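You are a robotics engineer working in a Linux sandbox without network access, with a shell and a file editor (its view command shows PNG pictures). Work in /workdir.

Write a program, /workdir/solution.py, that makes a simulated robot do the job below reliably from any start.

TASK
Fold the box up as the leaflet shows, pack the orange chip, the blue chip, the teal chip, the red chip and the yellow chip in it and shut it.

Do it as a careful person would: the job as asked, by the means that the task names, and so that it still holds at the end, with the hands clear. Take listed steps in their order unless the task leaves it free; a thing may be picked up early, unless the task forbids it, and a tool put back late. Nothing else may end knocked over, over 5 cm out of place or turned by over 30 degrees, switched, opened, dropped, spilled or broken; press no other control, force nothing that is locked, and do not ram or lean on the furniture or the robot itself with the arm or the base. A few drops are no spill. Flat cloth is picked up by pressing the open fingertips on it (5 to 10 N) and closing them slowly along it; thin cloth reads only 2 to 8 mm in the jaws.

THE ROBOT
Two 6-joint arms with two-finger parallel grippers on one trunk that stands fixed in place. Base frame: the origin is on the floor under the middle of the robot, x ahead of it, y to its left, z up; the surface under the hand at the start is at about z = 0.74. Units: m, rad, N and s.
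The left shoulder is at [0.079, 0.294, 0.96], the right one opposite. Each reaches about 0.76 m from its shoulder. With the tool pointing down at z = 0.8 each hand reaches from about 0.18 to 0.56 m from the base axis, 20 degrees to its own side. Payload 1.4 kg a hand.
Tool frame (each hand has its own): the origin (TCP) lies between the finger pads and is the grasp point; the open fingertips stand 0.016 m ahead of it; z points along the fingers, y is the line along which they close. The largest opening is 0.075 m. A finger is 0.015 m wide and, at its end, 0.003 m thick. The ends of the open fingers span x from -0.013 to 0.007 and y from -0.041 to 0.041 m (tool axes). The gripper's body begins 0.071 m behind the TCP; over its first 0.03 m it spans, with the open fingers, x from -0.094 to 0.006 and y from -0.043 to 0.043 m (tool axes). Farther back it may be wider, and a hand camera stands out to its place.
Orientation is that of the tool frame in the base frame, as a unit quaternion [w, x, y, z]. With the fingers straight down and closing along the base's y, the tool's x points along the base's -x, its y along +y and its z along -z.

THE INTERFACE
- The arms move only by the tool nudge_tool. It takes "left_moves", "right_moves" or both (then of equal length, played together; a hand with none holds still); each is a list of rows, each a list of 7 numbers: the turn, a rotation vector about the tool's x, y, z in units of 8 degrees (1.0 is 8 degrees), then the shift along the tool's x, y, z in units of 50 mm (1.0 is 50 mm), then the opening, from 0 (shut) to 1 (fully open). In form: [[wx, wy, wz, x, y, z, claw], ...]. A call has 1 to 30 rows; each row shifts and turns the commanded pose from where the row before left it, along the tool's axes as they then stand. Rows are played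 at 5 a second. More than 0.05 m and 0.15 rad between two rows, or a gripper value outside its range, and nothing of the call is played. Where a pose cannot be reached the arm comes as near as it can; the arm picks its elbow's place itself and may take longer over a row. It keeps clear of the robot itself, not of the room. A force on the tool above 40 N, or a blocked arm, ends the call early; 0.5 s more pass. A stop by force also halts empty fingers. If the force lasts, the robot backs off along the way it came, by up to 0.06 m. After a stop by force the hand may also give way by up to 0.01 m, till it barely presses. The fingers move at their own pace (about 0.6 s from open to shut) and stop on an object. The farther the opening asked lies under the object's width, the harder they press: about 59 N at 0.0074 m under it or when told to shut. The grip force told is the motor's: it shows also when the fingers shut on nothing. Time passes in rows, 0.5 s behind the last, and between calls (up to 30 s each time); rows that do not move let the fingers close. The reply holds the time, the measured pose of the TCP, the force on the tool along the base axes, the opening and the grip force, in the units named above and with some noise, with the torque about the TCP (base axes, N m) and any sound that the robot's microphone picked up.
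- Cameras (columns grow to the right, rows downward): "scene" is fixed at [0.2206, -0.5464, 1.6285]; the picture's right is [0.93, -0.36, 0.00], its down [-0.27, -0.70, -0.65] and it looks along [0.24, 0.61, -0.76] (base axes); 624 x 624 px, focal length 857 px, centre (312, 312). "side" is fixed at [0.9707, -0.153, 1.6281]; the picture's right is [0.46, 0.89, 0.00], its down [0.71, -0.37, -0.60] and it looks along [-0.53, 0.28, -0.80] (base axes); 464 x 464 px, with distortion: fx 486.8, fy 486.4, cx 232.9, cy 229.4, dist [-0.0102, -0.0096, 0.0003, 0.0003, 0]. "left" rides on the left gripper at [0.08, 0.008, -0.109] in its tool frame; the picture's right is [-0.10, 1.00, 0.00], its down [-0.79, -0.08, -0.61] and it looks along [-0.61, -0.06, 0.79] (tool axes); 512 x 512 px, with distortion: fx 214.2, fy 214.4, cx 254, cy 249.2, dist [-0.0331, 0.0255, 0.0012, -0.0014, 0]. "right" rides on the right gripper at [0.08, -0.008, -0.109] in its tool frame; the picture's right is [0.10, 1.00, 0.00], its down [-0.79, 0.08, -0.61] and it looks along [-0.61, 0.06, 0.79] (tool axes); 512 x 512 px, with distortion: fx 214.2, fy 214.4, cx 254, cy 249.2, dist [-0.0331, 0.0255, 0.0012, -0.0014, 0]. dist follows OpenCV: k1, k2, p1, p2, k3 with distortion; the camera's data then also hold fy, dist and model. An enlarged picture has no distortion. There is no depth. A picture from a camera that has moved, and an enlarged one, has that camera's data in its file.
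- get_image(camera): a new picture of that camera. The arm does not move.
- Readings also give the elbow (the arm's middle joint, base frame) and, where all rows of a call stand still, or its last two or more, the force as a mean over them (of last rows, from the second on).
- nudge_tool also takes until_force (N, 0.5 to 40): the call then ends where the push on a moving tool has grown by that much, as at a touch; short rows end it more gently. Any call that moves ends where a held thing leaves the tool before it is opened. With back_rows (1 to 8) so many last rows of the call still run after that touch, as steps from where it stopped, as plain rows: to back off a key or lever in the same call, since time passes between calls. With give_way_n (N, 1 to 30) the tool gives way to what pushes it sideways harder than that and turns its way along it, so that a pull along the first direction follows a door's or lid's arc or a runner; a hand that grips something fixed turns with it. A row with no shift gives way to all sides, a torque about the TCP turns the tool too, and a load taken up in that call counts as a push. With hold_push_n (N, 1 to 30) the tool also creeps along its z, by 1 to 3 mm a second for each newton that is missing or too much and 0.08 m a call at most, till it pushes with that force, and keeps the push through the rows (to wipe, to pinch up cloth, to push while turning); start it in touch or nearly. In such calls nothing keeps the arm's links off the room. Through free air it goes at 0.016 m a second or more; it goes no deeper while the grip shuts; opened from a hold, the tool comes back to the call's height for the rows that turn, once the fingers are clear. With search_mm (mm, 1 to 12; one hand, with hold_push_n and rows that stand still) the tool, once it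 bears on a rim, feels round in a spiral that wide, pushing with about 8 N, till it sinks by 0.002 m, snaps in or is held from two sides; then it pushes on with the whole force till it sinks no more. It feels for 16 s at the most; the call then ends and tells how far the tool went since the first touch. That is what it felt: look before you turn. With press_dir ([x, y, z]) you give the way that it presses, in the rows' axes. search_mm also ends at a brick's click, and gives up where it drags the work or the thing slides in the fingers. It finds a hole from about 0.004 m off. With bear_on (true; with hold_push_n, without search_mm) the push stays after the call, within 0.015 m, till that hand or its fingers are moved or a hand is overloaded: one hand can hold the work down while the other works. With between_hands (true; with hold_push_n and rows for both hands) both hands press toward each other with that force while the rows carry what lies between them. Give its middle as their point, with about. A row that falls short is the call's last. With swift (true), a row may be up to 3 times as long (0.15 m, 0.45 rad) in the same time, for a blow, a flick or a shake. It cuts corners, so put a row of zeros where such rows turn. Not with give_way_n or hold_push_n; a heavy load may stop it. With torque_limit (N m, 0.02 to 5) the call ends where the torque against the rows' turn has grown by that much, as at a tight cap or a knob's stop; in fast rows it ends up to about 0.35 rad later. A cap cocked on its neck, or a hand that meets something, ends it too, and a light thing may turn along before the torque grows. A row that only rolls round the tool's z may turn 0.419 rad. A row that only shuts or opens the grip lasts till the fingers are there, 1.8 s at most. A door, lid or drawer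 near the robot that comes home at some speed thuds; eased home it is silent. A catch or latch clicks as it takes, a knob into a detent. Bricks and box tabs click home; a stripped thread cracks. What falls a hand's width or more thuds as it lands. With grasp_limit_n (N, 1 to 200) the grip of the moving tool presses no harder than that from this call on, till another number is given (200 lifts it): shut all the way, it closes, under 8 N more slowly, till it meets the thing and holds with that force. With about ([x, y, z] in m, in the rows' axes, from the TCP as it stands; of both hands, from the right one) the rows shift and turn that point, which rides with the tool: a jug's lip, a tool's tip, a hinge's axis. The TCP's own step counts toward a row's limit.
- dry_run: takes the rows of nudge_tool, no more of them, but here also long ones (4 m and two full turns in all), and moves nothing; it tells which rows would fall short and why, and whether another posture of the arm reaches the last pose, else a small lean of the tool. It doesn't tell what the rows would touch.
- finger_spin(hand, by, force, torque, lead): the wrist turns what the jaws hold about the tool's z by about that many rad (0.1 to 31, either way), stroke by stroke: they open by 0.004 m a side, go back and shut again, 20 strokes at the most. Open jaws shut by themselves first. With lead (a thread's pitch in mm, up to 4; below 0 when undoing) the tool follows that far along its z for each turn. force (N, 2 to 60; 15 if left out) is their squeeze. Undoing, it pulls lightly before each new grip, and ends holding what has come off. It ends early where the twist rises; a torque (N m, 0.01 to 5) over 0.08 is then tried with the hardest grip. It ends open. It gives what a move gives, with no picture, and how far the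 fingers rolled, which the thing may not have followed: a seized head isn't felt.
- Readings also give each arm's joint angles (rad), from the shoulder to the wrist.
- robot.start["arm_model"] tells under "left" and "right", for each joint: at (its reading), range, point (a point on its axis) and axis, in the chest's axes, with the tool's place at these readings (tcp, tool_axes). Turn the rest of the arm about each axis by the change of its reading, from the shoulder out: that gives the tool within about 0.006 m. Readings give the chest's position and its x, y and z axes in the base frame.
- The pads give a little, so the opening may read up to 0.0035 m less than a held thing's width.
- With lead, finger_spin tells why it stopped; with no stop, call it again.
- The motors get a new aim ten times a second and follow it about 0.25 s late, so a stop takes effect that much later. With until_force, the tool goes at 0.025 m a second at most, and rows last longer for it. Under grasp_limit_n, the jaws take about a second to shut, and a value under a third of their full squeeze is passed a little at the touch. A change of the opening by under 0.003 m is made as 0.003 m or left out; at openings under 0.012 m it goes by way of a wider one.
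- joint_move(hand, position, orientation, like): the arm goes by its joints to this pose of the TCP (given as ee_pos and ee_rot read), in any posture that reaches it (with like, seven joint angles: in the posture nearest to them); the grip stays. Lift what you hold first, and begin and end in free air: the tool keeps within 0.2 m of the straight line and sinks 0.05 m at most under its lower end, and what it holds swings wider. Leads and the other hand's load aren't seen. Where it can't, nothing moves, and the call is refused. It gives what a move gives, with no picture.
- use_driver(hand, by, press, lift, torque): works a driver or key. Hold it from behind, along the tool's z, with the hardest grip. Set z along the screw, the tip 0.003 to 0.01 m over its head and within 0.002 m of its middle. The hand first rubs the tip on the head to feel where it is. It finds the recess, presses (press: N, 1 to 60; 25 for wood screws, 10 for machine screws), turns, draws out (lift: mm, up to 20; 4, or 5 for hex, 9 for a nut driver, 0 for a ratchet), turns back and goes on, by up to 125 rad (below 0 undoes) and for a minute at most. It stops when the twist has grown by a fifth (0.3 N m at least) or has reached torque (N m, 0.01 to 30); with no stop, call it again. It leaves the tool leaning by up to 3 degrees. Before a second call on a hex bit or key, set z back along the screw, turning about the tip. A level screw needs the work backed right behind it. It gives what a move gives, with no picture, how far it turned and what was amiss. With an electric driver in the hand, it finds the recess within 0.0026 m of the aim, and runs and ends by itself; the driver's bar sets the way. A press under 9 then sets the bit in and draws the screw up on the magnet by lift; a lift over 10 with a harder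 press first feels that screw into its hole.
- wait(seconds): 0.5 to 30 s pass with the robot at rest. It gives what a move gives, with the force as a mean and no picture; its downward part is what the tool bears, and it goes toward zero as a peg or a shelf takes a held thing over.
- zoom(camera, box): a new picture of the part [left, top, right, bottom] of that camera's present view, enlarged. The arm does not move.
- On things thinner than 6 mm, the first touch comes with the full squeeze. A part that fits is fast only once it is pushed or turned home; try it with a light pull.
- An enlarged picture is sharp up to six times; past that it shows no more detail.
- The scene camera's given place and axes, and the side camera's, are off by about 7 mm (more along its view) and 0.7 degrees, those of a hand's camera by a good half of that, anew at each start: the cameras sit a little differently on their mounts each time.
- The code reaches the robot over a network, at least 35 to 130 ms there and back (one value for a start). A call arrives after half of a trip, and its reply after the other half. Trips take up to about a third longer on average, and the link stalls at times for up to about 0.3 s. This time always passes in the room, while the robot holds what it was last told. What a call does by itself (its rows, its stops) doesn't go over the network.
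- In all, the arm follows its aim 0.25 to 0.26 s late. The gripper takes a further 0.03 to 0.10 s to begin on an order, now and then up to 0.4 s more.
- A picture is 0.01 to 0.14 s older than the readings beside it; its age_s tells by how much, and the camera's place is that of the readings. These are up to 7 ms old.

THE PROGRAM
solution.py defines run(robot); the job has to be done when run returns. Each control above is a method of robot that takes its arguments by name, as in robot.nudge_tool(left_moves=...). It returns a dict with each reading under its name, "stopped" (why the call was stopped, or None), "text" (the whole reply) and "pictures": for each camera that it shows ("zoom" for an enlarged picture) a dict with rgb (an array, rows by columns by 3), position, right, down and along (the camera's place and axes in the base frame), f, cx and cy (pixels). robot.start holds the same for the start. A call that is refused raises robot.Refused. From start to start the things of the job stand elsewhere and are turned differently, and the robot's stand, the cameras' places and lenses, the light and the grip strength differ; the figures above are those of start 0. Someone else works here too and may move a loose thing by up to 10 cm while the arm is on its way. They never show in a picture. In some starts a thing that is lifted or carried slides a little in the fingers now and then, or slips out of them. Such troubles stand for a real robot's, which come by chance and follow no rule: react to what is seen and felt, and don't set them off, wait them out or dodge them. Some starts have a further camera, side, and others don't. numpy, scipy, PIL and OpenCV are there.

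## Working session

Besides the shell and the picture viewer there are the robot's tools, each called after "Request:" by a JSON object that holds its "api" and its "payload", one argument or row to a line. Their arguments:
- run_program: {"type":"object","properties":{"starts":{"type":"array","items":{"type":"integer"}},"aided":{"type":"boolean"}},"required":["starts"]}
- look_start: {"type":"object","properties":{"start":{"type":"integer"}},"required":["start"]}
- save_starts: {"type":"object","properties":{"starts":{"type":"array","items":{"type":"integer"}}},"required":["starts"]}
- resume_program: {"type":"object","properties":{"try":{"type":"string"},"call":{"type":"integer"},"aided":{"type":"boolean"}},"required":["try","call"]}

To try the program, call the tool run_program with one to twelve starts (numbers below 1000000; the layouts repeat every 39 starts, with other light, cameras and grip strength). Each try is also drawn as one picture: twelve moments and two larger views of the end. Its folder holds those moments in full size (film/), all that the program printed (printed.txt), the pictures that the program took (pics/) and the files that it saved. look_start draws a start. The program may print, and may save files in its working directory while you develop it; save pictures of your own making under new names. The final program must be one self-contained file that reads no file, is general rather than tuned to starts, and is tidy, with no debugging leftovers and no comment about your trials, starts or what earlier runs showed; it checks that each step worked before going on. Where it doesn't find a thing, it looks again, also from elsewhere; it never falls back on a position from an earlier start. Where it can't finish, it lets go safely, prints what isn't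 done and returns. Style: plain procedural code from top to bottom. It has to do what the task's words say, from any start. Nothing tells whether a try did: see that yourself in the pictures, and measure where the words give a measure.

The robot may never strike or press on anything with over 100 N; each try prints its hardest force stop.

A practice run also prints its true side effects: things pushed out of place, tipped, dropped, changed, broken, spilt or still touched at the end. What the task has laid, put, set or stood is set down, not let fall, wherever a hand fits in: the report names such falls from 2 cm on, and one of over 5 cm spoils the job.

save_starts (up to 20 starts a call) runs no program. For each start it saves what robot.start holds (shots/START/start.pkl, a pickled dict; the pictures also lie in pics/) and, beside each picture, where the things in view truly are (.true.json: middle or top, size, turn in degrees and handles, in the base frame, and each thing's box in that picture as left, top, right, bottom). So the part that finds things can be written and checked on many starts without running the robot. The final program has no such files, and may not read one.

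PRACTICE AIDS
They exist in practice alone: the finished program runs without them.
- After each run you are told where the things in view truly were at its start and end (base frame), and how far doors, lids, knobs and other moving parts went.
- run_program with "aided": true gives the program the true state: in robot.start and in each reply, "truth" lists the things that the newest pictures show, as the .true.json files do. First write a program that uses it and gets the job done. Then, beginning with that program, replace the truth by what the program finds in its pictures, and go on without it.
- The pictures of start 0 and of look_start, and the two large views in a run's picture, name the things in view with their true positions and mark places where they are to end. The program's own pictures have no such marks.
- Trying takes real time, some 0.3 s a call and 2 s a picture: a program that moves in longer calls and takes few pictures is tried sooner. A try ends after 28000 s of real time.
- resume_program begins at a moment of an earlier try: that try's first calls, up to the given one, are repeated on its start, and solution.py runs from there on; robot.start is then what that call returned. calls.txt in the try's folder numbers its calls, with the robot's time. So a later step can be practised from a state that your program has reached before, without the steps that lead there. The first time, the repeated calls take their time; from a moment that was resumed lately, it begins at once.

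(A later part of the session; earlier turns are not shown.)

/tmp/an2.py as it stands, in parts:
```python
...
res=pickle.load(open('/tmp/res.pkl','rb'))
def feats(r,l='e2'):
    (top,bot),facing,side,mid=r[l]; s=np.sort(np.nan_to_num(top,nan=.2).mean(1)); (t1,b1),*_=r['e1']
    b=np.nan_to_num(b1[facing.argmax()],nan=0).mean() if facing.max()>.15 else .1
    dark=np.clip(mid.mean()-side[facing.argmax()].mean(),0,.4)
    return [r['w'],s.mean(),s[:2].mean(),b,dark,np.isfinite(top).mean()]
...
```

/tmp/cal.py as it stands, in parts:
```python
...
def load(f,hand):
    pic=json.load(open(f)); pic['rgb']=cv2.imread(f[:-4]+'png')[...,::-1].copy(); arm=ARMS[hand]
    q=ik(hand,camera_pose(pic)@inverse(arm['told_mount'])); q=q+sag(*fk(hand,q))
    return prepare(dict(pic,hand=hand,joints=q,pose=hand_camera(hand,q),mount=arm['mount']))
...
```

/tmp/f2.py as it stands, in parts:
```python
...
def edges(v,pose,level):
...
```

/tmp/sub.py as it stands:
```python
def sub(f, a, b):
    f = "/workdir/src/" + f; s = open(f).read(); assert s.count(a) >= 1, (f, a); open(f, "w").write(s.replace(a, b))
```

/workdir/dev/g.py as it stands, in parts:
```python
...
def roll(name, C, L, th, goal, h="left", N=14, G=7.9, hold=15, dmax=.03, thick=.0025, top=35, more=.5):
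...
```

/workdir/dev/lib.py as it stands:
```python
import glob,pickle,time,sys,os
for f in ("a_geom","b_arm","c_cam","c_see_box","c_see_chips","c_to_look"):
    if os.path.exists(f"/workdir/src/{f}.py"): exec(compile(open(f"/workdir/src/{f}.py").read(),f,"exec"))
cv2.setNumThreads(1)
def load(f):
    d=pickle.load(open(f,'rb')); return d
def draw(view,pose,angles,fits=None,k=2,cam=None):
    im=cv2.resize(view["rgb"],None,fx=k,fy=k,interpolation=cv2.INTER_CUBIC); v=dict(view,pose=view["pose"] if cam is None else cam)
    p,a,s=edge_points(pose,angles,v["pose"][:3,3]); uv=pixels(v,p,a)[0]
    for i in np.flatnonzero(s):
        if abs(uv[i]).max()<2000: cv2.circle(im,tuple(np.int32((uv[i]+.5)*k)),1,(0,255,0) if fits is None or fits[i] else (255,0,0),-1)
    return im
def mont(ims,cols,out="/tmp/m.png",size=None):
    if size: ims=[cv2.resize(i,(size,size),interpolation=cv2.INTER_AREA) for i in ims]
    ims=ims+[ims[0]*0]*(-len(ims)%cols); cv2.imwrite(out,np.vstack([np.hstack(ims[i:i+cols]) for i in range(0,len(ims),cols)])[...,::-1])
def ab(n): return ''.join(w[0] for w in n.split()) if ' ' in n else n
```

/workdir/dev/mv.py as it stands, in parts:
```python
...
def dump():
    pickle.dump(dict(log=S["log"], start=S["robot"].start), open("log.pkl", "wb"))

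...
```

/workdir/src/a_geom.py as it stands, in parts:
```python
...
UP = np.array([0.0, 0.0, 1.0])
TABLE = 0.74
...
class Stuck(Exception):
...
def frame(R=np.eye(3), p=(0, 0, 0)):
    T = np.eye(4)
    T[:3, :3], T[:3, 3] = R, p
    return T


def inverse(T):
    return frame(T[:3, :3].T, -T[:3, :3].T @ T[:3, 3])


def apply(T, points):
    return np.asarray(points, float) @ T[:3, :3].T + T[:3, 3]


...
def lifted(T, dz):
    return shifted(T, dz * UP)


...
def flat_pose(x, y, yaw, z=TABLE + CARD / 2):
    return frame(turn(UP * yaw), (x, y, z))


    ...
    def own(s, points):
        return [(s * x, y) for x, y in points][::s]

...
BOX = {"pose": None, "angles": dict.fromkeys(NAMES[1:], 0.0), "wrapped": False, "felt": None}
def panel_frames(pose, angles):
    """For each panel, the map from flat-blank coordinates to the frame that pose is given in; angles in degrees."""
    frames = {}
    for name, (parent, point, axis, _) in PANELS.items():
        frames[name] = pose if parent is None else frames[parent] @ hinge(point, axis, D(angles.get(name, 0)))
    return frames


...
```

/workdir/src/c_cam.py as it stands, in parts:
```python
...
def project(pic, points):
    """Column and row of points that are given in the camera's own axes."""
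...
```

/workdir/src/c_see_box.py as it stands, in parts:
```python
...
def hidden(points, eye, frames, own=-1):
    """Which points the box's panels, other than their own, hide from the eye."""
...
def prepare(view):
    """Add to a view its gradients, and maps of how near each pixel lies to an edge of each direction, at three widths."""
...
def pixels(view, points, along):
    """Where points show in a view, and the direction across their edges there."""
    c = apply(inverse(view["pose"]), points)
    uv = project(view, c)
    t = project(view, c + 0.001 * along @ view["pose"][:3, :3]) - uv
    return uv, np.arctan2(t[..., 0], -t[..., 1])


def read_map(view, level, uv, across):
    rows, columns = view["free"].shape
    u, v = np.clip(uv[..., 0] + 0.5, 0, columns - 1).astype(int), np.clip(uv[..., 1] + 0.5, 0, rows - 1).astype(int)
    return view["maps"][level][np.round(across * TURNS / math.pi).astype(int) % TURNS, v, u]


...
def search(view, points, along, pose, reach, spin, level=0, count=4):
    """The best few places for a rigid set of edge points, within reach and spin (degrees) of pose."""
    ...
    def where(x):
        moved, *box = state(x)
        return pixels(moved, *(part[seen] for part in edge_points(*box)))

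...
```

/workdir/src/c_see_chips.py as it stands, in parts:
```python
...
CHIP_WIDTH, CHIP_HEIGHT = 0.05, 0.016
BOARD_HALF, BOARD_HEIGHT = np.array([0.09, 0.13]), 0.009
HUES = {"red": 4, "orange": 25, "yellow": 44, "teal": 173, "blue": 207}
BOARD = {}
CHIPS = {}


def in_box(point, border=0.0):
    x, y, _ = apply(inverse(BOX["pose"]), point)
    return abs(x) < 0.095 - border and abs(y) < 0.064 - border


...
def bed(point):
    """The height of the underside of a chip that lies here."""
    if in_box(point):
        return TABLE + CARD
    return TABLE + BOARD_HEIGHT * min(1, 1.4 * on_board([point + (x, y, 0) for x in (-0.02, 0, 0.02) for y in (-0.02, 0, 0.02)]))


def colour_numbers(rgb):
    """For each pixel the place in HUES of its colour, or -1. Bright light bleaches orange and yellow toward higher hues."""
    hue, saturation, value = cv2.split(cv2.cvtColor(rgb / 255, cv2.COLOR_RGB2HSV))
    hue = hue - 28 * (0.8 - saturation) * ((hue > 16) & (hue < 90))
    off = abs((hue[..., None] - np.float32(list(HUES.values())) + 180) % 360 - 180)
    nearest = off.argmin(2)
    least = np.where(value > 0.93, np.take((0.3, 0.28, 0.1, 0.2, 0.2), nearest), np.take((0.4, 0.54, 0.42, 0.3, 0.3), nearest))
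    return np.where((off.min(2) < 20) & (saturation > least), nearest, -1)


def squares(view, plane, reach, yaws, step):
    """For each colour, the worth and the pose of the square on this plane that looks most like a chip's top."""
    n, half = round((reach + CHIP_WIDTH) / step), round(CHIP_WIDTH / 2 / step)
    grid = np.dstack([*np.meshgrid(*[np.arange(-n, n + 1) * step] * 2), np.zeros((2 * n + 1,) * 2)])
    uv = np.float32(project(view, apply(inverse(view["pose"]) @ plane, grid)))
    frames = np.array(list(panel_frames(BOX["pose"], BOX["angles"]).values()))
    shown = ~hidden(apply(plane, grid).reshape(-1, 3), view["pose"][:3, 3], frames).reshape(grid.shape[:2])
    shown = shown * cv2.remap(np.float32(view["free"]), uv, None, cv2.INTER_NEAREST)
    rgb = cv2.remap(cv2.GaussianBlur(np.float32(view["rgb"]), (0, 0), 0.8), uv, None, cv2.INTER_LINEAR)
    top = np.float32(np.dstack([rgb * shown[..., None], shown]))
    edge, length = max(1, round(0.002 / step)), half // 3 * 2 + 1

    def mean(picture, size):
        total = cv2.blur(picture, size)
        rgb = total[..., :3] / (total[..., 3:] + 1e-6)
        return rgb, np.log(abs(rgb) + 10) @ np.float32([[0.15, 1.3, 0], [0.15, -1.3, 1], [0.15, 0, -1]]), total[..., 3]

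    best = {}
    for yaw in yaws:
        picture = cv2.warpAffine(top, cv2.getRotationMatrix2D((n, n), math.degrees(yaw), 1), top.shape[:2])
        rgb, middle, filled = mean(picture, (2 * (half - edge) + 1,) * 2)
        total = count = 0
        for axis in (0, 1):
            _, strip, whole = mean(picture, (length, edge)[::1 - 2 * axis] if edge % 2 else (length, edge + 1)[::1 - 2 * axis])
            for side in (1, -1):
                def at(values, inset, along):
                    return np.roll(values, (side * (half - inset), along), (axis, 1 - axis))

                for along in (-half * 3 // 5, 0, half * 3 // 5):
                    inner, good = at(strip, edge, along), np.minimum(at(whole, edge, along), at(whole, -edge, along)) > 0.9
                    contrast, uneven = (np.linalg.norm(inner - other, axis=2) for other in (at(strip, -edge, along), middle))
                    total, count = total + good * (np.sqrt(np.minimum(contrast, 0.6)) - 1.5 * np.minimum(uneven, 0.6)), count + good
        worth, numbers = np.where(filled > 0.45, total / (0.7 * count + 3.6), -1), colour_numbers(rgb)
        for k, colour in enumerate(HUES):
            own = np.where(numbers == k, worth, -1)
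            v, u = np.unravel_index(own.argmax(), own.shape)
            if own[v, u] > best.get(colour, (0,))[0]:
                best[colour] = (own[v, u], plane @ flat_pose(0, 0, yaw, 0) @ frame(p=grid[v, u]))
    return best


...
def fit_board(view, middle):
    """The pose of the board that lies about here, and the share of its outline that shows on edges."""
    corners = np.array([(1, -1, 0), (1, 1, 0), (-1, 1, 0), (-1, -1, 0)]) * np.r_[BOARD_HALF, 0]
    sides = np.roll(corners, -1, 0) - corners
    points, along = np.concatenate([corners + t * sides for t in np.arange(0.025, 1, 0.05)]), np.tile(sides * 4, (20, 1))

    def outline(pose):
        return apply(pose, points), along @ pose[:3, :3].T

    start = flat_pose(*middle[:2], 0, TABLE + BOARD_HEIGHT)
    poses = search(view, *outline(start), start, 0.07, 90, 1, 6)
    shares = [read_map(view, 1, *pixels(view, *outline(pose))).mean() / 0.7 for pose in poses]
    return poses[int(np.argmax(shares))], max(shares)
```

```bash
cd /workdir; grep -n "def search" -A32 src/c_see_box.py; grep -n "def read_map" -A12 src/c_see_box.py;  grep -n "def pixels" -A10 src/c_see_box.py; grep -n "def prepare" -A28 src/*.py; grep -n "def view_from_above" -A26 src/*.py; python3 /tmp/an2.py; python3 - <<'E'
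import pickle,collections
for f in ('/tmp/small.pkl','/tmp/cases.pkl'):
    c=pickle.load(open(f,'rb')); print(len(c),collections.Counter((x['kind'],x['colour']) for x in c))
print({k:(v if k!='view' else list(v)) for k,v in c[0].items()})
E
```

```text
123:def search(view, points, along, pose, reach, spin, level=0, count=4):
124-    """The best few places for a rigid set of edge points, within reach and spin (degrees) of pose."""
125-    step = (0.006, 0.0025, 0.001)[level] * np.linalg.norm(pose[:3, 3] - view["pose"][:3, 3]) * 900 / view["f"]
126-    middle, size = points.mean(0), np.linalg.norm(points - points.mean(0), axis=1).mean()
127-    shifts = np.arange(-math.ceil(reach / step), math.ceil(reach / step) + 1) * step
128-    grid = np.array([(x, y, 0) for x in shifts for y in shifts])
129-    spins = np.linspace(-D(spin), D(spin), 2 * math.ceil(D(spin) * size / step) + 1)
130-    moves, scores = [hinge(middle, UP, a) for a in spins], []
131-    for T in moves:
132-        turned = apply(T, points)
133-        uv = project(view, np.float32(apply(inverse(view["pose"]), turned)) + np.float32(grid @ view["pose"][:3, :3])[:, None])
134-        if reach > 0.1:
135-            across = pixels(view, turned + grid[:, None], along @ T[:3, :3].T)[1]
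136-        else:
137-            across = pixels(view, turned, along @ T[:3, :3].T)[1]
138-        scores.append(read_map(view, level, uv, across).sum(1))
139-    scores = np.reshape(scores, (len(spins), len(shifts), len(shifts)))
140-    peaks = np.flatnonzero(scores == maximum_filter(scores, 5))
141-    return [shifted(moves[k // len(grid)], grid[k % len(grid)]) @ pose for k in peaks[np.argsort(-scores.flat[peaks])[:count]]]
142-
143-
144-def known_edges(creases):
145-    """Which edge points do not hang on any of these creases."""
146-    def hangs(name):
147-        return name is not None and (name in creases or hangs(PANELS[name][0]))
148-
149-    return np.array([not hangs(name) for name in NAMES])[EDGES["panel"]]
150-
151-
152-def place_box(view, pose, angles, reach, spin, known):
153-    """The box's best pose within reach and spin of this one, by its known edge points."""
154-    def best(pose, reach, spin, level, count):
155-        points, along, seen = edge_points(pose, angles, view["pose"][:3, 3])
110:def read_map(view, level, uv, across):
111-    rows, columns = view["free"].shape
112-    u, v = np.clip(uv[..., 0] + 0.5, 0, columns - 1).astype(int), np.clip(uv[..., 1] + 0.5, 0, rows - 1).astype(int)
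113-    return view["maps"][level][np.round(across * TURNS / math.pi).astype(int) % TURNS, v, u]
114-
115-
116-def agreement(view, pose, angles, level, known=True):
117-    """How much of the box's edges, posed and folded like this, lies on edges of the picture."""
118-    points, along, seen = edge_points(pose, angles, view["pose"][:3, 3])
119-    weight = known * np.where(EDGES["crease"], 0.3, 1) / np.repeat(np.maximum(seen[::2] * 1 + seen[1::2], 1), 2)
120-    return read_map(view, level, *pixels(view, points[seen], along[seen])) @ weight[seen]
121-
122-
102:def pixels(view, points, along):
103-    """Where points show in a view, and the direction across their edges there."""
104-    c = apply(inverse(view["pose"]), points)
105-    uv = project(view, c)
106-    t = project(view, c + 0.001 * along @ view["pose"][:3, :3]) - uv
107-    return uv, np.arctan2(t[..., 0], -t[..., 1])
108-
109-
110-def read_map(view, level, uv, across):
111-    rows, columns = view["free"].shape
112-    u, v = np.clip(uv[..., 0] + 0.5, 0, columns - 1).astype(int), np.clip(uv[..., 1] + 0.5, 0, rows - 1).astype(int)
src/c_see_box.py:76:def prepare(view):
src/c_see_box.py-77-    """Add to a view its gradients, and maps of how near each pixel lies to an edge of each direction, at three widths."""
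src/c_see_box.py-78-    g = np.log(cv2.GaussianBlur(view["rgb"].astype(np.float32), (0, 0), 0.8) + 10)
src/c_see_box.py-79-    warm = g[..., 0] - g[..., 2]
src/c_see_box.py-80-    planes = np.dstack([g.mean(2), 0.8 * cv2.GaussianBlur(warm, (0, 0), 0.8)])
src/c_see_box.py-81-    gx, gy = (cv2.Sobel(planes, cv2.CV_32F, *order, scale=1 / 8) for order in ((1, 0), (0, 1)))
src/c_see_box.py-82-    xx, xy, yy = (gx * gx).sum(2), (gx * gy).sum(2), (gy * gy).sum(2)
src/c_see_box.py-83-    strength, way = np.sqrt(np.hypot(xx - yy, 2 * xy)), np.arctan2(2 * xy, xx - yy) / 2
src/c_see_box.py-84-    v, u = np.indices(warm.shape, np.float32)
src/c_see_box.py-85-    ridge = np.all([strength >= cv2.remap(strength, u + s * np.cos(way), v + s * np.sin(way), cv2.INTER_LINEAR) for s in (1, -1)], 0)
src/c_see_box.py-86-    # The gripper is grey and shows below its fingertips.
src/c_see_box.py-87-    tips = project(view, apply(inverse(view["mount"]), [(0.006, s * OPEN / 2, TIP + 0.002) for s in (1, -1)]))
src/c_see_box.py-88-    free = cv2.erode(np.uint8((v < tips[:, 1].min()) | (warm > 0.33) | (warm < -0.55)), np.ones((7, 7)), borderValue=0) > 0
src/c_see_box.py-89-    faint = max(0.011, 1.9 * np.median(strength[free]))
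src/c_see_box.py-90-    maps = np.zeros((3, TURNS, *warm.shape), np.float32)
src/c_see_box.py-91-    for k in range(TURNS):
src/c_see_box.py-92-        aligned = ridge & free & (np.cos(2 * (way - k * math.pi / TURNS)) > math.cos(D(34)))
src/c_see_box.py-93-        for least in (faint, 2.5 * faint):
src/c_see_box.py-94-            distance = cv2.distanceTransform(np.uint8(~(aligned & (strength > least))), cv2.DIST_L2, 5)
src/c_see_box.py-95-            for level, width in enumerate((5, 2.2, 1)):
src/c_see_box.py-96-                near = np.exp(-0.5 * np.minimum(distance / width, 5) ** 2)
src/c_see_box.py-97-                maps[level, k] += (near - 0.7 * cv2.blur(near, (31, 31)) - 0.15) * free / 2
src/c_see_box.py-98-    view.update(gradients=np.dstack([gx, gy]), free=free, faint=faint, maps=maps)
src/c_see_box.py-99-    return view
src/c_see_box.py-100-
src/c_see_box.py-101-
src/c_see_box.py-102-def pixels(view, points, along):
src/c_see_box.py-103-    """Where points show in a view, and the direction across their edges there."""
src/c_see_box.py-104-    c = apply(inverse(view["pose"]), points)
src/c_cam.py:53:def view_from_above(hand, target, reach, turned=0, height=0.11):
src/c_cam.py-54-    """Put the hand's camera over target and enlarge what lies within reach of it; turned is from the radial."""
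src/c_cam.py-55-    rise(hand)
src/c_cam.py-56-    for far, share in ((1, 1), (1, 0.7), (1, 0.4), (1, 0), (0.65, 1), (0.65, 0)):
src/c_cam.py-57-        for extra in (0, 10, -10, 20, -20, 30):
src/c_cam.py-58-            out, swing = D(np.clip((radius(hand, target) - 0.38) * 110, -17, 28) + extra), turned * share
src/c_cam.py-59-            poses = [view_pose(hand, target, d, radial(hand, target) + swing, D(12) + out * math.cos(swing), -out * math.sin(swing))
src/c_cam.py-60-                     for d in np.arange(0.05 + 1.6 * reach * far, 0.7, 0.02)]
src/c_cam.py-61-            T = next((T for T in poses if T[2, 3] > TABLE + TIP + height), poses[-1])
src/c_cam.py-62-            if margin(hand, T) > 0.1 and T[0, 3] > 0.24 and T[1, 3] * np.sign(SHOULDER[hand][1]) > -0.2 and can_go(hand, [T]):
src/c_cam.py-63-                move(hand, [T] * 3, OPEN)
src/c_cam.py-64-                return take_view(hand, target + [(1.15 * reach * math.cos(a), 1.15 * reach * math.sin(a), 0) for a in np.arange(8) * math.pi / 4])
src/c_cam.py-65-    raise Blocked(f"the {hand} camera finds no place to look from")
[0] 347 [ 1.   -0.36] miss 52 false 15
[0, 1] 196 [ 1.    1.24 -0.93] miss 29 false 9
[0, 2] 168 [ 1.    0.99 -0.51] miss 32 false 9
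[0, 1, 2] 161 [ 1.    0.56  0.95 -0.74] miss 30 false 4
[0, 2, 4] 160 [ 1.    1.09  0.26 -0.59] miss 35 false 9
[0, 2, 3] 122 [ 1.    1.29  0.51 -0.55] miss 21 false 6
[0, 2, 3, 4] 119 [ 1.    1.4   0.54  0.21 -0.62] miss 21 false 6
[0, 1, 2, 3, 4, 5] 114 [ 1.    0.85  1.29  0.77  0.3  -0.25 -0.81] miss 20 false 5
orange true [0.38 0.55 0.59 0.67 0.99] false [0.13 0.26 0.47 0.6 ]
yellow true [0.08 0.26 0.38 0.52 0.99] false [0.19 0.34 0.46 0.49]
red true [0.14 0.44 0.55 0.64 1.  ] false [0.07 0.21 0.27 0.28]
teal true [0.5  0.62 0.67 0.72 0.97] false [0. 0. 0. 0.]
blue true [0.22 0.54 0.68 0.77 1.09] false [0.14 0.23 0.29 0.29]
  129_293/0815 chip yellow 0 0.08 [ 0.08  0.39  0.13 -0.19  0.    0.65]
  128_258/0813 chip yellow 0 0.10 [0.07 0.26 0.08 0.   0.   0.4 ]
  124_105/0740 chip red 0 0.14 [ 0.09  0.32  0.2  -0.13  0.    0.38]
  129_302/0752 chip yellow 0 0.15 [ 0.15  0.09 -0.24  0.39  0.    0.8 ]
  128_267/0839 chip blue 1 0.22 [ 0.26  0.01 -0.29 -0.05  0.32  1.  ]
  130_339/0798 chip red 0 0.24 [ 0.19  0.39  0.2  -0.13  0.    0.38]
  112_68/0772 chip yellow 0 0.25 [0.22 0.26 0.06 0.03 0.   0.4 ]
  129_310/0895 chip yellow 2 0.28 [0.13 0.38 0.06 0.   0.4  0.98]
  124_80/0845 chip red 0 0.28 [0.26 0.14 0.01 0.   0.06 0.48]
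  128_213/0816 chip yellow 0 0.32 [0.1  0.38 0.27 0.   0.4  0.35]
false
  129_304/0770 chip orange 1 0.60 [0.35 0.42 0.02 0.47 0.4  1.  ]
  353/909 chip orange 0 0.59 [0.41 0.5  0.1  0.1  0.4  1.  ]
  130_316/0761 chip orange 1 0.58 [ 0.39  0.42 -0.03  0.32  0.4   1.  ]
  129_287/0108 board orange 1 0.49 [0.31 0.48 0.08 0.13 0.4  1.  ]
  130_316/0101 board orange 1 0.49 [ 0.36  0.36  0.03 -0.01  0.4   1.  ]
  123_74/0977 chip yellow 1 0.49 [0.16 0.64 0.4  0.42 0.2  1.  ]
  129_291/0098 board yellow 3 0.49 [0.2  0.23 0.12 0.46 0.4  1.  ]
  129_304/0757 chip orange 1 0.48 [ 0.36  0.41 -0.01  0.04  0.4   1.  ]
special
  358/118 board orange 1 0.59 [0.25 0.69 0.54 0.01 0.4  1.  ]
  358/118 board yellow 0 0.63 [ 0.39  0.62  0.37 -0.09  0.4   1.  ]
  358/122 board orange 0 0.56 [0.31 0.5  0.12 0.32 0.4  1.  ]
  358/933 chip yellow 0 0.74 [0.37 0.57 0.41 0.33 0.4  0.82]
  358/982 chip yellow 0 0.73 [ 0.41  0.73  0.49 -0.02  0.4   1.  ]
  358/985 chip yellow 0 0.58 [ 0.41  0.6   0.26 -0.24  0.4   1.  ]
  358/988 chip yellow 0 0.58 [ 0.34  0.55  0.3  -0.02  0.4   1.  ]
  353/882 chip orange 1 0.54 [0.3  0.4  0.05 0.4  0.4  1.  ]
  353/896 chip yellow 0 0.60 [0.34 0.51 0.34 0.02 0.4  0.72]
253 Counter({('chip', 'yellow'): 70, ('chip', 'orange'): 66, ('board', None): 52, ('look', None): 43, ('chip', 'red'): 9, ('chip', 'teal'): 9, ('chip', 'blue'): 4})
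814 Counter({('look', None): 350, ('board', None): 93, ('chip', 'orange'): 90, ('chip', 'red'): 74, ('chip', 'yellow'): 73, ('chip', 'blue'): 70, ('chip', 'teal'): 64})
{'name': '112_53/0102', 'kind': 'board', 'colour': None, 'view': ['position', 'right', 'down', 'along', 'f', 'cx', 'cy', 'age_s', 'rgb', 'hand', 'joints', 'pose', 'mount', 'faint'], 'box': {'pose': array([[ 0.25132014,  0.96790402,  0.        ,  0.33559545],
       [-0.96790402,  0.25132014,  0.        ,  0.27294115],
       [ 0.        ,  0.        ,  1.        ,  0.7415    ],
       [ 0.        ,  0.        ,  0.        ,  1.        ]]), 'angles': {'front wall': 0.0, 'wall top': 0.0, 'inner wall': 0.0, 'back wall': 0.0, 'lid': 0.0, 'flap': 0.0, 'right side': 0.0, 'right front ear': 0.0, 'right back ear': 0.0, 'right wing': 0.0, 'left side': 0.0, 'left front ear': 0.0, 'left back ear': 0.0, 'left wing': 0.0}, 'wrapped': False}, 'board': {}, 'T': {'orange': (array([0.27411016, 0.01333268, 0.757     ]), -1.1945793527005097, 0), 'blue': (array([ 0.3448051, -0.0579851,  0.757    ]), -1.2818458153002263, 0), 'teal': (array([0.35784437, 0.04114601, 0.757     ]), -1.2469392302603397, 0), 'red': (array([ 0.42853931, -0.03017176,  0.757     ]), -1.1771260601805666, 0), 'yellow': (array([0.44157858, 0.06895935, 0.757     ]), -1.2992991078201697, 0)}}
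```

```bash
cd /workdir; cat > /tmp/f3.py <<'E'
exec(open('/workdir/dev/lib.py').read())
cases=pickle.load(open('/tmp/small.pkl','rb')); res=pickle.load(open('/tmp/res.pkl','rb'))
M=np.float32([[0.15, 1.3, 0], [0.15, -1.3, 1], [0.15, 0, -1]])
last=None
for r in res:
    if r['case']!=last:
        last=r['case']; v=cases[last]['view']; g=np.log(cv2.GaussianBlur(np.float32(v['rgb']),(0,0),1.2)+10)@M
    grid=np.array([(x,y,0) for x in np.arange(-.1,.101,.005) for y in np.arange(-.1,.101,.005)]); m=abs(grid).max(1)
    uv=(project(v,apply(inverse(v['pose'])@r['pose'],grid))+.5).astype(int); ok=((uv>=0)&(uv<512)).all(1); uv=np.clip(uv,0,511); col=g[uv[:,1],uv[:,0]]
    mid=np.median(col[m<.021],0); d=np.linalg.norm(col-mid,axis=1)[ok&(m>.044)]
    r['like']=[(d<t).mean() for t in (.1,.15,.2,.3)]
pickle.dump(res,open('/tmp/res.pkl','wb'))
E
python3 /tmp/f3.py; cat > /tmp/an3.py <<'E'
exec(open('/tmp/an2.py').read().split("for use in")[0])
for cs in (('orange',),('yellow',),('orange','yellow')):
  m=np.array([r['colour'] in cs for r in true+false]); XX=np.c_[X,np.nan_to_num(np.array([r['like'] for r in true+false]))][m]; yy=y[m]; ss=sp[m]; print(cs,yy.sum(),len(yy))
  for use in ([0],[0,2,3],[0,2,3,6],[0,2,3,7],[0,2,3,8],[0,2,3,9],[0,2,7],[0,2,8]):
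    A=np.c_[XX[:,use],np.ones(len(XX))]; f=lambda w:(ss*np.logaddexp(0,-(2*yy-1)*(A@w))).sum()+.01*w[:-1]@w[:-1]; o=minimize(f,np.zeros(A.shape[1])); w=o.x/o.x[0]; s=A@w
    print(' ',use,round(o.fun),w.round(2),'miss',(s[yy==1]<0).sum(),'false',(s[yy==0]>0).sum())
def score(r):
    f=feats(r); return f[0]+1.2*f[2]+.5*f[3]
def show(r): print(' ',r['name'],r['kind'],r['colour'],r['rank'],'%.2f'%score(r),np.round(feats(r),2),np.round(r['like'],2),r['rgb'].round())
[show(r) for r in sorted(false,key=score)[::-1][:14]]
print('special'); [show(r) for r in true if r['name'][:3] in('353','358') and r['colour'] in('orange','yellow') and score(r)<1.1]
print('low'); [show(r) for r in sorted(true,key=score) if r['colour'] in('orange','yellow') and score(r)<.62]
E
python3 /tmp/an3.py
```

```text
('orange',) 156.0 1197
  [0] 129 [ 1.   -0.39] miss 19 false 3
  [0, 2, 3] 28 [ 1.    2.04  1.14 -0.81] miss 4 false 2
  [0, 2, 3, 6] 24 [ 1.    2.49  1.65 -1.28 -0.77] miss 4 false 1
  [0, 2, 3, 7] 28 [ 1.    2.29  1.32 -0.28 -0.81] miss 4 false 2
  [0, 2, 3, 8] 28 [ 1.    1.77  0.97  0.2  -0.81] miss 4 false 2
  [0, 2, 3, 9] 28 [ 1.    2.16  1.22 -0.09 -0.79] miss 4 false 2
  [0, 2, 7] 56 [ 1.    0.79 -0.06 -0.5 ] miss 8 false 1
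  [0, 2, 8] 55 [ 1.    0.72  0.14 -0.54] miss 6 false 1
('yellow',) 167.0 617
  [0] 165 [ 1.   -0.35] miss 25 false 6
  [0, 2, 3] 63 [ 1.    1.37  0.49 -0.56] miss 12 false 4
  [0, 2, 3, 6] 63 [ 1.    1.4   0.5   0.1  -0.57] miss 12 false 4
  [0, 2, 3, 7] 63 [ 1.    1.38  0.5   0.02 -0.57] miss 12 false 4
  [0, 2, 3, 8] 63 [ 1.    1.37  0.49  0.01 -0.56] miss 12 false 4
  [0, 2, 3, 9] 62 [ 1.    1.28  0.45 -0.1  -0.52] miss 12 false 5
  [0, 2, 7] 81 [ 1.    1.7   0.02 -0.66] miss 19 false 2
  [0, 2, 8] 81 [ 1.    1.69 -0.01 -0.65] miss 19 false 2
('orange', 'yellow') 323.0 1814
  [0] 302 [ 1.   -0.37] miss 48 false 9
  [0, 2, 3] 94 [ 1.    1.7   0.68 -0.66] miss 17 false 6
  [0, 2, 3, 6] 91 [ 1.    1.49  0.61 -0.37 -0.57] miss 17 false 6
  [0, 2, 3, 7] 94 [ 1.    1.58  0.63 -0.13 -0.6 ] miss 18 false 6
  [0, 2, 3, 8] 94 [ 1.    1.64  0.66 -0.05 -0.63] miss 18 false 6
  [0, 2, 3, 9] 92 [ 1.    1.42  0.58 -0.14 -0.54] miss 16 false 6
  [0, 2, 7] 137 [ 1.    1.2  -0.11 -0.55] miss 25 false 5
  [0, 2, 8] 138 [ 1.    1.21 -0.01 -0.57] miss 26 false 4
  123_74/0977 chip yellow 1 0.85 [0.16 0.64 0.4  0.42 0.2  1.  ] [0.02 0.04 0.08 0.63] [253. 225. 133.]
  129_304/0770 chip orange 1 0.61 [0.35 0.42 0.02 0.47 0.4  1.  ] [0.13 0.18 0.22 0.4 ] [250. 222. 167.]
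  123_75/0721 chip yellow 4 0.59 [0.19 0.15 0.07 0.64 0.29 1.  ] [0.06 0.12 0.18 0.26] [251. 199.  72.]
  353/909 chip orange 0 0.58 [0.41 0.5  0.1  0.1  0.4  1.  ] [0.22 0.24 0.27 0.57] [227. 191. 138.]
  129_291/0098 board yellow 3 0.58 [0.2  0.23 0.12 0.46 0.4  1.  ] [0.08 0.13 0.19 0.33] [217. 186.  81.]
  124_74/0101 board yellow 3 0.57 [0.17 0.4  0.13 0.48 0.   1.  ] [0.01 0.03 0.05 0.1 ] [156. 120.  41.]
  112_53/0846 chip yellow 4 0.53 [0.17 0.29 0.2  0.22 0.29 0.4 ] [0.05 0.09 0.1  0.13] [179. 140.  62.]
  124_105/0740 chip orange 1 0.51 [ 0.25  0.27 -0.02  0.56  0.    0.65] [0.38 0.44 0.45 0.7 ] [179. 132.  80.]
  130_316/0761 chip orange 1 0.51 [ 0.39  0.42 -0.03  0.32  0.4   1.  ] [0.31 0.34 0.39 0.67] [241. 195. 134.]
  130_315/0854 chip yellow 3 0.49 [0.25 0.27 0.2  0.   0.1  0.4 ] [0.06 0.09 0.1  0.2 ] [154. 129.  63.]
  358/122 board orange 1 0.49 [ 0.28  0.61  0.28 -0.25  0.05  1.  ] [0.14 0.21 0.27 0.53] [240. 209. 159.]
  112_63/0102 board yellow 3 0.49 [0.2  0.23 0.08 0.37 0.   0.7 ] [0.01 0.02 0.04 0.08] [125.  95.  28.]
  353/882 chip orange 0 0.48 [ 0.38  0.27  0.09 -0.03  0.    0.38] [0.01 0.12 0.37 0.69] [237. 198. 138.]
  124_105/0787 chip orange 1 0.48 [0.27 0.37 0.13 0.1  0.01 0.6 ] [0.39 0.41 0.44 0.61] [157. 116.  71.]
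special
  358/118 board orange 1 0.91 [0.25 0.69 0.54 0.01 0.4  1.  ] [0.04 0.23 0.48 0.86] [252. 201. 137.]
  358/118 board yellow 0 0.79 [ 0.39  0.62  0.37 -0.09  0.4   1.  ] [0.1  0.17 0.25 0.56] [253. 247. 226.]
  358/122 board orange 0 0.62 [0.31 0.5  0.12 0.32 0.4  1.  ] [0.07 0.21 0.52 0.86] [254. 201. 136.]
  358/122 board yellow 0 1.04 [0.43 0.53 0.2  0.74 0.4  1.  ] [0.13 0.2  0.27 0.55] [254. 248. 226.]
  358/933 chip yellow 0 1.03 [0.37 0.57 0.41 0.33 0.4  0.82] [0.34 0.57 0.6  0.66] [230. 224. 203.]
  358/957 chip yellow 0 1.02 [0.41 0.53 0.31 0.48 0.4  1.  ] [0.25 0.44 0.48 0.75] [240. 234. 213.]
  358/982 chip yellow 0 0.99 [ 0.41  0.73  0.49 -0.02  0.4   1.  ] [0.16 0.33 0.42 0.71] [255. 254. 245.]
  358/985 chip yellow 0 0.61 [ 0.41  0.6   0.26 -0.24  0.4   1.  ] [0.28 0.54 0.56 0.69] [240. 234. 215.]
  358/988 chip yellow 0 0.69 [ 0.34  0.55  0.3  -0.02  0.4   1.  ] [0.21 0.44 0.51 0.74] [238. 231. 212.]
  353/882 chip orange 1 0.56 [0.3  0.4  0.05 0.4  0.4  1.  ] [0.24 0.29 0.39 0.58] [244. 181. 101.]
  353/896 chip yellow 0 0.76 [0.34 0.51 0.34 0.02 0.4  0.72] [0. 0. 0. 0.] [248. 230. 101.]
low
  129_302/0752 chip yellow 0 0.05 [ 0.15  0.09 -0.24  0.39  0.    0.8 ] [0. 0. 0. 0.] [149. 117.  47.]
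  129_293/0815 chip yellow 0 0.14 [ 0.08  0.39  0.13 -0.19  0.    0.65] [0.15 0.16 0.17 0.2 ] [192. 152.  69.]
  128_258/0813 chip yellow 0 0.16 [0.07 0.26 0.08 0.   0.   0.4 ] [0.09 0.13 0.13 0.15] [224. 200. 117.]
  129_310/0895 chip yellow 2 0.21 [0.13 0.38 0.06 0.   0.4  0.98] [0. 0. 0. 0.] [171. 141.  42.]
  112_68/0772 chip yellow 0 0.31 [0.22 0.26 0.06 0.03 0.   0.4 ] [0.03 0.04 0.1  0.16] [123.  94.  35.]
  123_76/0731 chip yellow 0 0.33 [0.28 0.42 0.04 0.   0.23 0.78] [0. 0. 0. 0.] [137. 103.  28.]
  112_53/0825 chip yellow 0 0.35 [ 0.34  0.29  0.07 -0.14  0.    0.7 ] [0.   0.05 0.44 0.71] [210. 170.  62.]
  112_58/0787 chip yellow 0 0.36 [0.26 0.36 0.01 0.17 0.31 0.85] [0. 0. 0. 0.] [172. 134.  42.]
  124_82/0849 look orange 0 0.38 [ 0.28  0.52  0.09 -0.01  0.22  1.  ] [0.   0.   0.03 0.05] [250. 176.  92.]
  128_253/0736 chip yellow 1 0.40 [ 0.19  0.48  0.19 -0.05  0.4   0.62] [0. 0. 0. 0.] [163. 137.  58.]
  128_213/0816 chip yellow 0 0.42 [0.1  0.38 0.27 0.   0.4  0.35] [0. 0. 0. 0.] [224. 199.  87.]
  129_304/0098 board orange 1 0.49 [ 0.34  0.49  0.19 -0.15  0.4   1.  ] [0.08 0.51 0.63 0.72] [247. 190. 127.]
  124_82/0832 chip yellow 0 0.49 [0.28 0.46 0.18 0.   0.31 0.42] [0. 0. 0. 0.] [173. 143.  41.]
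  124_82/0815 chip yellow 1 0.50 [0.26 0.53 0.2  0.   0.31 0.4 ] [0. 0. 0. 0.] [168. 140.  41.]
  129_304/0770 chip orange 0 0.53 [0.38 0.47 0.07 0.11 0.4  0.98] [0.06 0.35 0.59 0.72] [254. 200. 135.]
  129_304/0757 chip orange 0 0.56 [ 0.38  0.43  0.17 -0.05  0.4   1.  ] [0.04 0.36 0.59 0.73] [248. 193. 130.]
  130_344/0812 chip yellow 0 0.56 [0.39 0.51 0.14 0.01 0.4  0.75] [0. 0. 0. 0.] [223. 181.  63.]
  353/882 chip orange 1 0.56 [0.3  0.4  0.05 0.4  0.4  1.  ] [0.24 0.29 0.39 0.58] [244. 181. 101.]
  128_254/0767 chip yellow 0 0.56 [0.31 0.41 0.14 0.18 0.22 0.82] [0. 0. 0. 0.] [179. 142.  45.]
  123_72/0725 chip yellow 0 0.57 [0.24 0.31 0.09 0.42 0.28 0.45] [0. 0. 0. 0.] [167. 135.  44.]
  358/985 chip yellow 0 0.61 [ 0.41  0.6   0.26 -0.24  0.4   1.  ] [0.28 0.54 0.56 0.69] [240. 234. 215.]
  129_287/0108 board yellow 2 0.62 [0.21 0.5  0.08 0.61 0.4  1.  ] [0. 0. 0. 0.] [253. 244. 108.]
  358/122 board orange 0 0.62 [0.31 0.5  0.12 0.32 0.4  1.  ] [0.07 0.21 0.52 0.86] [254. 201. 136.]
```

```bash
cd /workdir; cp -r src /tmp/src_131; cat > /tmp/e1.py <<'E'
exec(open('/tmp/sub.py').read())
f='/workdir/src/c_see_chips.py'
s=open(f).read()
head=s[:s.index("def colour_numbers")].replace("CHIPS = {}\n","CHIPS = {}\nMISSED = []\n")
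body='''def colour_numbers(rgb):
    """For each pixel the place in HUES of its colour, or -1. Bright light bleaches orange toward yellow, and yellow toward white."""
    hue, saturation, value = cv2.split(cv2.cvtColor(rgb / 255, cv2.COLOR_RGB2HSV))
    hue = hue - 28 * (0.8 - saturation) * ((hue > 16) & (hue < 90))
    off = abs((hue[..., None] - np.float32(list(HUES.values())) + 180) % 360 - 180)
    nearest, bright = off.argmin(2), value > 0.86
    least = np.where(bright, np.take((0.3, 0.28, 0.28, 0.2, 0.2), nearest), np.take((0.4, 0.54, 0.42, 0.3, 0.3), nearest))
    bleached = bright & (saturation <= 0.28) & np.isin(nearest, (1, 2))
    return np.where(bleached, 2, np.where((off.min(2) < 20) & (saturation > least), nearest, -1))


def in_sight(view, points):
    """Which of these points the view shows, past the box and the gripper."""
    frames = np.array(list(panel_frames(BOX["pose"], BOX["angles"]).values()))
    uv = np.float32(project(view, apply(inverse(view["pose"]), points)))
    return (~hidden(points.reshape(-1, 3), view["pose"][:3, 3], frames).reshape(points.shape[:2])
            & (cv2.remap(np.uint8(view["free"]), uv, None, cv2.INTER_NEAREST) > 0))


def rim(pose, half, count):
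    """Points on each side of a level rectangle, and the side's direction at each."""
    corners = np.array([(1, -1, 0), (1, 1, 0), (-1, 1, 0), (-1, -1, 0)]) * np.r_[half, 0]
    sides = np.roll(corners, -1, 0) - corners
    points = corners[:, None] + sides[:, None] * (np.arange(count)[:, None] + 0.5) / count
    return apply(pose, points), np.repeat(sides[:, None] * 4, count, 1) @ pose[:3, :3].T


def distinct(found):
    """The best few of these worths and poses that lie apart."""
    kept = []
    for worth, pose in sorted(found, key=lambda item: -item[0]):
        if len(kept) < 4 and all(np.linalg.norm((pose - other)[:2, 3]) > 0.015 for _, other in kept):
            kept.append((worth, pose))
    return kept


def squares(view, plane, reach, yaws, step):
    """For each colour, the worths and the poses of the squares on this plane whose colouring is most like a chip's top."""
    n, half = round((reach + CHIP_WIDTH) / step), round(CHIP_WIDTH / 2 / step)
    grid = np.dstack([*np.meshgrid(*[np.arange(-n, n + 1) * step] * 2), np.zeros((2 * n + 1,) * 2)])
    uv, shown = np.float32(project(view, apply(inverse(view["pose"]) @ plane, grid))), in_sight(view, apply(plane, grid))
'''+s[s.index("    rgb = cv2.remap(cv2.GaussianBlur"):s.index("    best = {}\n")]+'''    found = {colour: [] for colour in HUES}
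'''+s[s.index("    for yaw in yaws:"):s.index("            v, u = np.unravel_index")]+'''            for v, u in np.argwhere((own > 0.05) & (own == maximum_filter(own, 15))):
                found[colour].append((own[v, u], plane @ flat_pose(0, 0, yaw, 0) @ frame(p=grid[v, u])))
    return {colour: distinct(found[colour]) for colour in HUES}


def outline_worth(view, top):
    """How well a chip with this top lies on edges: by its two weakest sides, and by the foot of the side that faces the camera."""
    half = (CHIP_WIDTH / 2,) * 2
    top = search(view, *(part.reshape(-1, 3) for part in rim(top, half, 10)), top, 0.003, 4, 2, 1)[0]
    points, along = rim(top, half, 10)
    sides = np.where(in_sight(view, points), read_map(view, 2, *pixels(view, points, along)) / 0.7, 0.2).mean(1)
    feet = points - CHIP_HEIGHT * UP
    foot = np.where(in_sight(view, feet), read_map(view, 1, *pixels(view, feet, along)) / 0.7, 0).mean(1)
    outward, sight = points.mean(1) - top[:3, 3], view["pose"][:3, 3] - points.mean(1)
    facing = (outward * sight).sum(1) / np.linalg.norm(sight, axis=1) / half[0]
    return 1.2 * np.sort(sides)[:2].mean() + 0.5 * (foot[facing.argmax()] if facing.max() > 0.15 else 0.1)


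def likeliest(view, found):
    """Of these squares the one that is most like a chip, and its worth. A place where the fingers found nothing counts for less."""
    rated = [(worth + outline_worth(view, top) - 0.25 * sum(math.dist(top[:2, 3], place) < 0.012 for place in MISSED), top)
             for worth, top in found]
    return max(rated, key=lambda item: item[0], default=(0, None))


def sight_chip(view, colour, near, reach):
    """How much the best find within reach of near looks like this chip, and the pose of its underside."""
    plane = flat_pose(*near[:2], 0, bed(near) + CHIP_HEIGHT)
    worth, top = likeliest(view, squares(view, plane, reach, np.radians(range(0, 90, 6)), 0.002)[colour])
    if top is None:
        return 0, None
    for reach, yaws, step in ((0.014, range(-6, 7, 3), 0.002), (0.003, range(-3, 4), 0.001)):
        top[2, 3] = bed(top[:3, 3]) + CHIP_HEIGHT
        fill, top = (squares(view, top, reach, np.radians(yaws), step)[colour] or [(0, top)])[0]
    return max(worth, likeliest(view, [(fill, top)])[0]), lifted(top, -CHIP_HEIGHT)


def fit_board(view, middle):
    """The pose of the board that lies about here, and the share of its outline that shows on edges."""
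    def outline(pose):
        return [part.reshape(-1, 3) for part in rim(pose, BOARD_HALF, 20)]

'''+s[s.index("    start = flat_pose(*middle[:2], 0, TABLE + BOARD_HEIGHT)"):]
open(f,'w').write(head+body)
E
python3 /tmp/e1.py; cat > /tmp/ev.py <<'E'
exec(open('/workdir/dev/lib.py').read())
from multiprocessing import Pool
old={}; 
for f in ("a_geom","b_arm","c_cam","c_see_box","c_see_chips"): exec(open(f'/tmp/src_131/{f}.py').read(),old)
cases=pickle.load(open('/tmp/small.pkl','rb'))[:16]+pickle.load(open('/tmp/cases.pkl','rb'))
def one(k):
    c=cases[k]; out=[]
    if c['kind']=='board': return out
    v=prepare(dict(c['view'])); 
    for B,Bo in ((BOX,BOARD),(old['BOX'],old['BOARD'])): B.update(c['box']); Bo.update(c['board'] or dict(pose=flat_pose(.42,-.08,0)))
    inb=[n for n in SP if n in c['T'] and in_box(c['T'][n][0])]
    cols=[c['colour']] if c['kind']=='chip' else inb[-1:]+[n for n in SP if n not in inb][:1]
    for col in cols:
        near,reach=(c['near'],c['reach']) if c['kind']=='chip' else (BOX['pose'][:3,3],.06)
        w,p=sight_chip(v,col,near,reach); po=old['sight_chip'](v,col,near,reach); t=c['T'].get(col)
        err=lambda p: None if p is None or t is None else float(np.linalg.norm(p[:2,3]-t[0][:2]))
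        out.append(dict(name=c['name'],kind=c['kind'],col=col,there=t is not None and np.linalg.norm(t[0][:2]-near[:2])<reach+.01,w=w,new=err(p),old=err(po),inbox=p is not None and in_box(p[:3,3],.015),oldin=po is not None and in_box(po[:3,3],.015),should=col in inb,diff=None if p is None or po is None else np.linalg.norm((p-po)[:2,3])))
    return out
SP=["orange","blue","teal","red","yellow"]
idx=[k for k in range(len(cases)) if k<16 or cases[k]['kind']=='look' and k%2==0 or cases[k]['kind']=='chip' and (k%3==0 or cases[k]['colour'] in('orange','yellow'))]
with Pool(2) as p: res=sum(p.map(one,idx,4),[])
pickle.dump(res,open('/tmp/ev.pkl','wb')); print(len(res))
E
time python3 /tmp/ev.py
```

```text
multiprocessing.pool.RemoteTraceback: 
"""
Traceback (most recent call last):
  File "/tmp/ev.py", line 14, in one
    near,reach=(c['near'],c['reach']) if c['kind']=='chip' else (BOX['pose'][:3,3],.06)
                ~^^^^^^^^
KeyError: 'near'
"""

The above exception was the direct cause of the following exception:

Traceback (most recent call last):
  File "/tmp/ev.py", line 21, in <module>
    with Pool(2) as p: res=sum(p.map(one,idx,4),[])
                               ~~~~~^^^^^^^^^^^
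KeyError: 'near'

real	0m40.643s
user	1m18.346s
sys	0m1.150s
```

```bash
cd /workdir; ls -t /tmp/*.py | head -20; grep -l "small.pkl" /tmp/*.py; cat $(grep -l "small.pkl','wb" /tmp/*.py | head -1) | head -40
```

```text
/tmp/ev.py
/tmp/e1.py
/tmp/an3.py
/tmp/f3.py
/tmp/an2.py
/tmp/an.py
/tmp/f2.py
/tmp/feat.py
/tmp/mkset.py
/tmp/cal.py
/tmp/mont.py
/tmp/t.py
/tmp/e3.py
/tmp/e2.py
/tmp/t1.py
/tmp/fb5.py
/tmp/fb4.py
/tmp/fb3.py
/tmp/fb2.py
/tmp/fb.py
/tmp/ev.py
/tmp/f2.py
/tmp/f3.py
/tmp/feat.py
exec(open('/workdir/dev/lib.py').read())
from multiprocessing import Pool
cases=pickle.load(open('/tmp/cases.pkl','rb'))
rng=np.random.default_rng(0)
cases=[c for c in cases if c['kind']=='board' and rng.random()<.6 or c['kind']=='chip' and (c['colour'] in('orange','yellow') and rng.random()<.7 or rng.random()<.1) or c['kind']=='look' and rng.random()<.15]
def off(s,n,kind,colour,T,box,board):
    o=pickle.load(open(f'/tmp/off{s}.pkl','rb')); G=inverse(o['gauge'])
    ang={**dict.fromkeys(NAMES[1:],0.0),**({} if kind=='board' else {**WRAPPED,'back wall':35,'right back ear':84,'left back ear':84,'right wing':87,'left wing':87,'flap':60})}
    return dict(name=f'{s}/{n}',kind=kind,colour=colour,view=o['views'][n],box=dict(pose=G@flat_pose(box[0],box[1],D(box[2])),angles=ang,wrapped=kind!='board'),board=dict(pose=G@flat_pose(board[0],board[1],D(board[2]),TABLE+.009)),T={k:(apply(G,v[:3]),D(v[3])+yaw_of(G),0) for k,v in T.items()})
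A=dict(orange=(.521,-.088,.757,107),blue=(.457,-.011,.757,102),teal=(.435,-.109,.757,104),red=(.371,-.031,.757,108),yellow=(.349,-.129,.757,101))
extra=[off(358,n,'board',None,A,(.503,.311,-114),(.424,-.065,104)) for n in('118','122')]
extra+=[off(358,n,'chip','yellow',dict(yellow=A['yellow']),(.388,.192,-25),(.424,-.065,104)) for n in('913','933','954','957','960','973','976','982','985','988')]
B=dict(orange=(.269,.031,.754,-89),blue=(.298,-.116,.757,-89),teal=(.336,-.024,.757,-87),red=(.386,-.111,.757,-83),yellow=(.424,-.018,.757,-90))
extra+=[off(353,n,'chip','orange',B,(.371,.183,-24),(.339,-.069,-87)) for n in('882','896','909')]
extra+=[off(353,'865','chip','orange',dict(B,orange=(.248,-.029,.757,-84)),(.371,.183,-24),(.339,-.069,-87))]
cases=extra+cases
for c in cases:
    v=c['view']; R=v['pose'][:3,:3]; e=v['pose'][:3,3]; ray=R@unit(((256-v['cx'])/v['f'],(230-v['cy'])/v['f'],1)); aim=e+ray*(0.765-e[2])/ray[2]
    c['near'],c['reach']=(c['box']['pose'][:3,3],.06) if c['kind']=='look' else (np.array([.42,-.08,0]),.26) if c['kind']=='board' else (aim,.15 if e[2]<1.02 else .24)
pickle.dump(cases,open('/tmp/small.pkl','wb')); print(len(cases))
```

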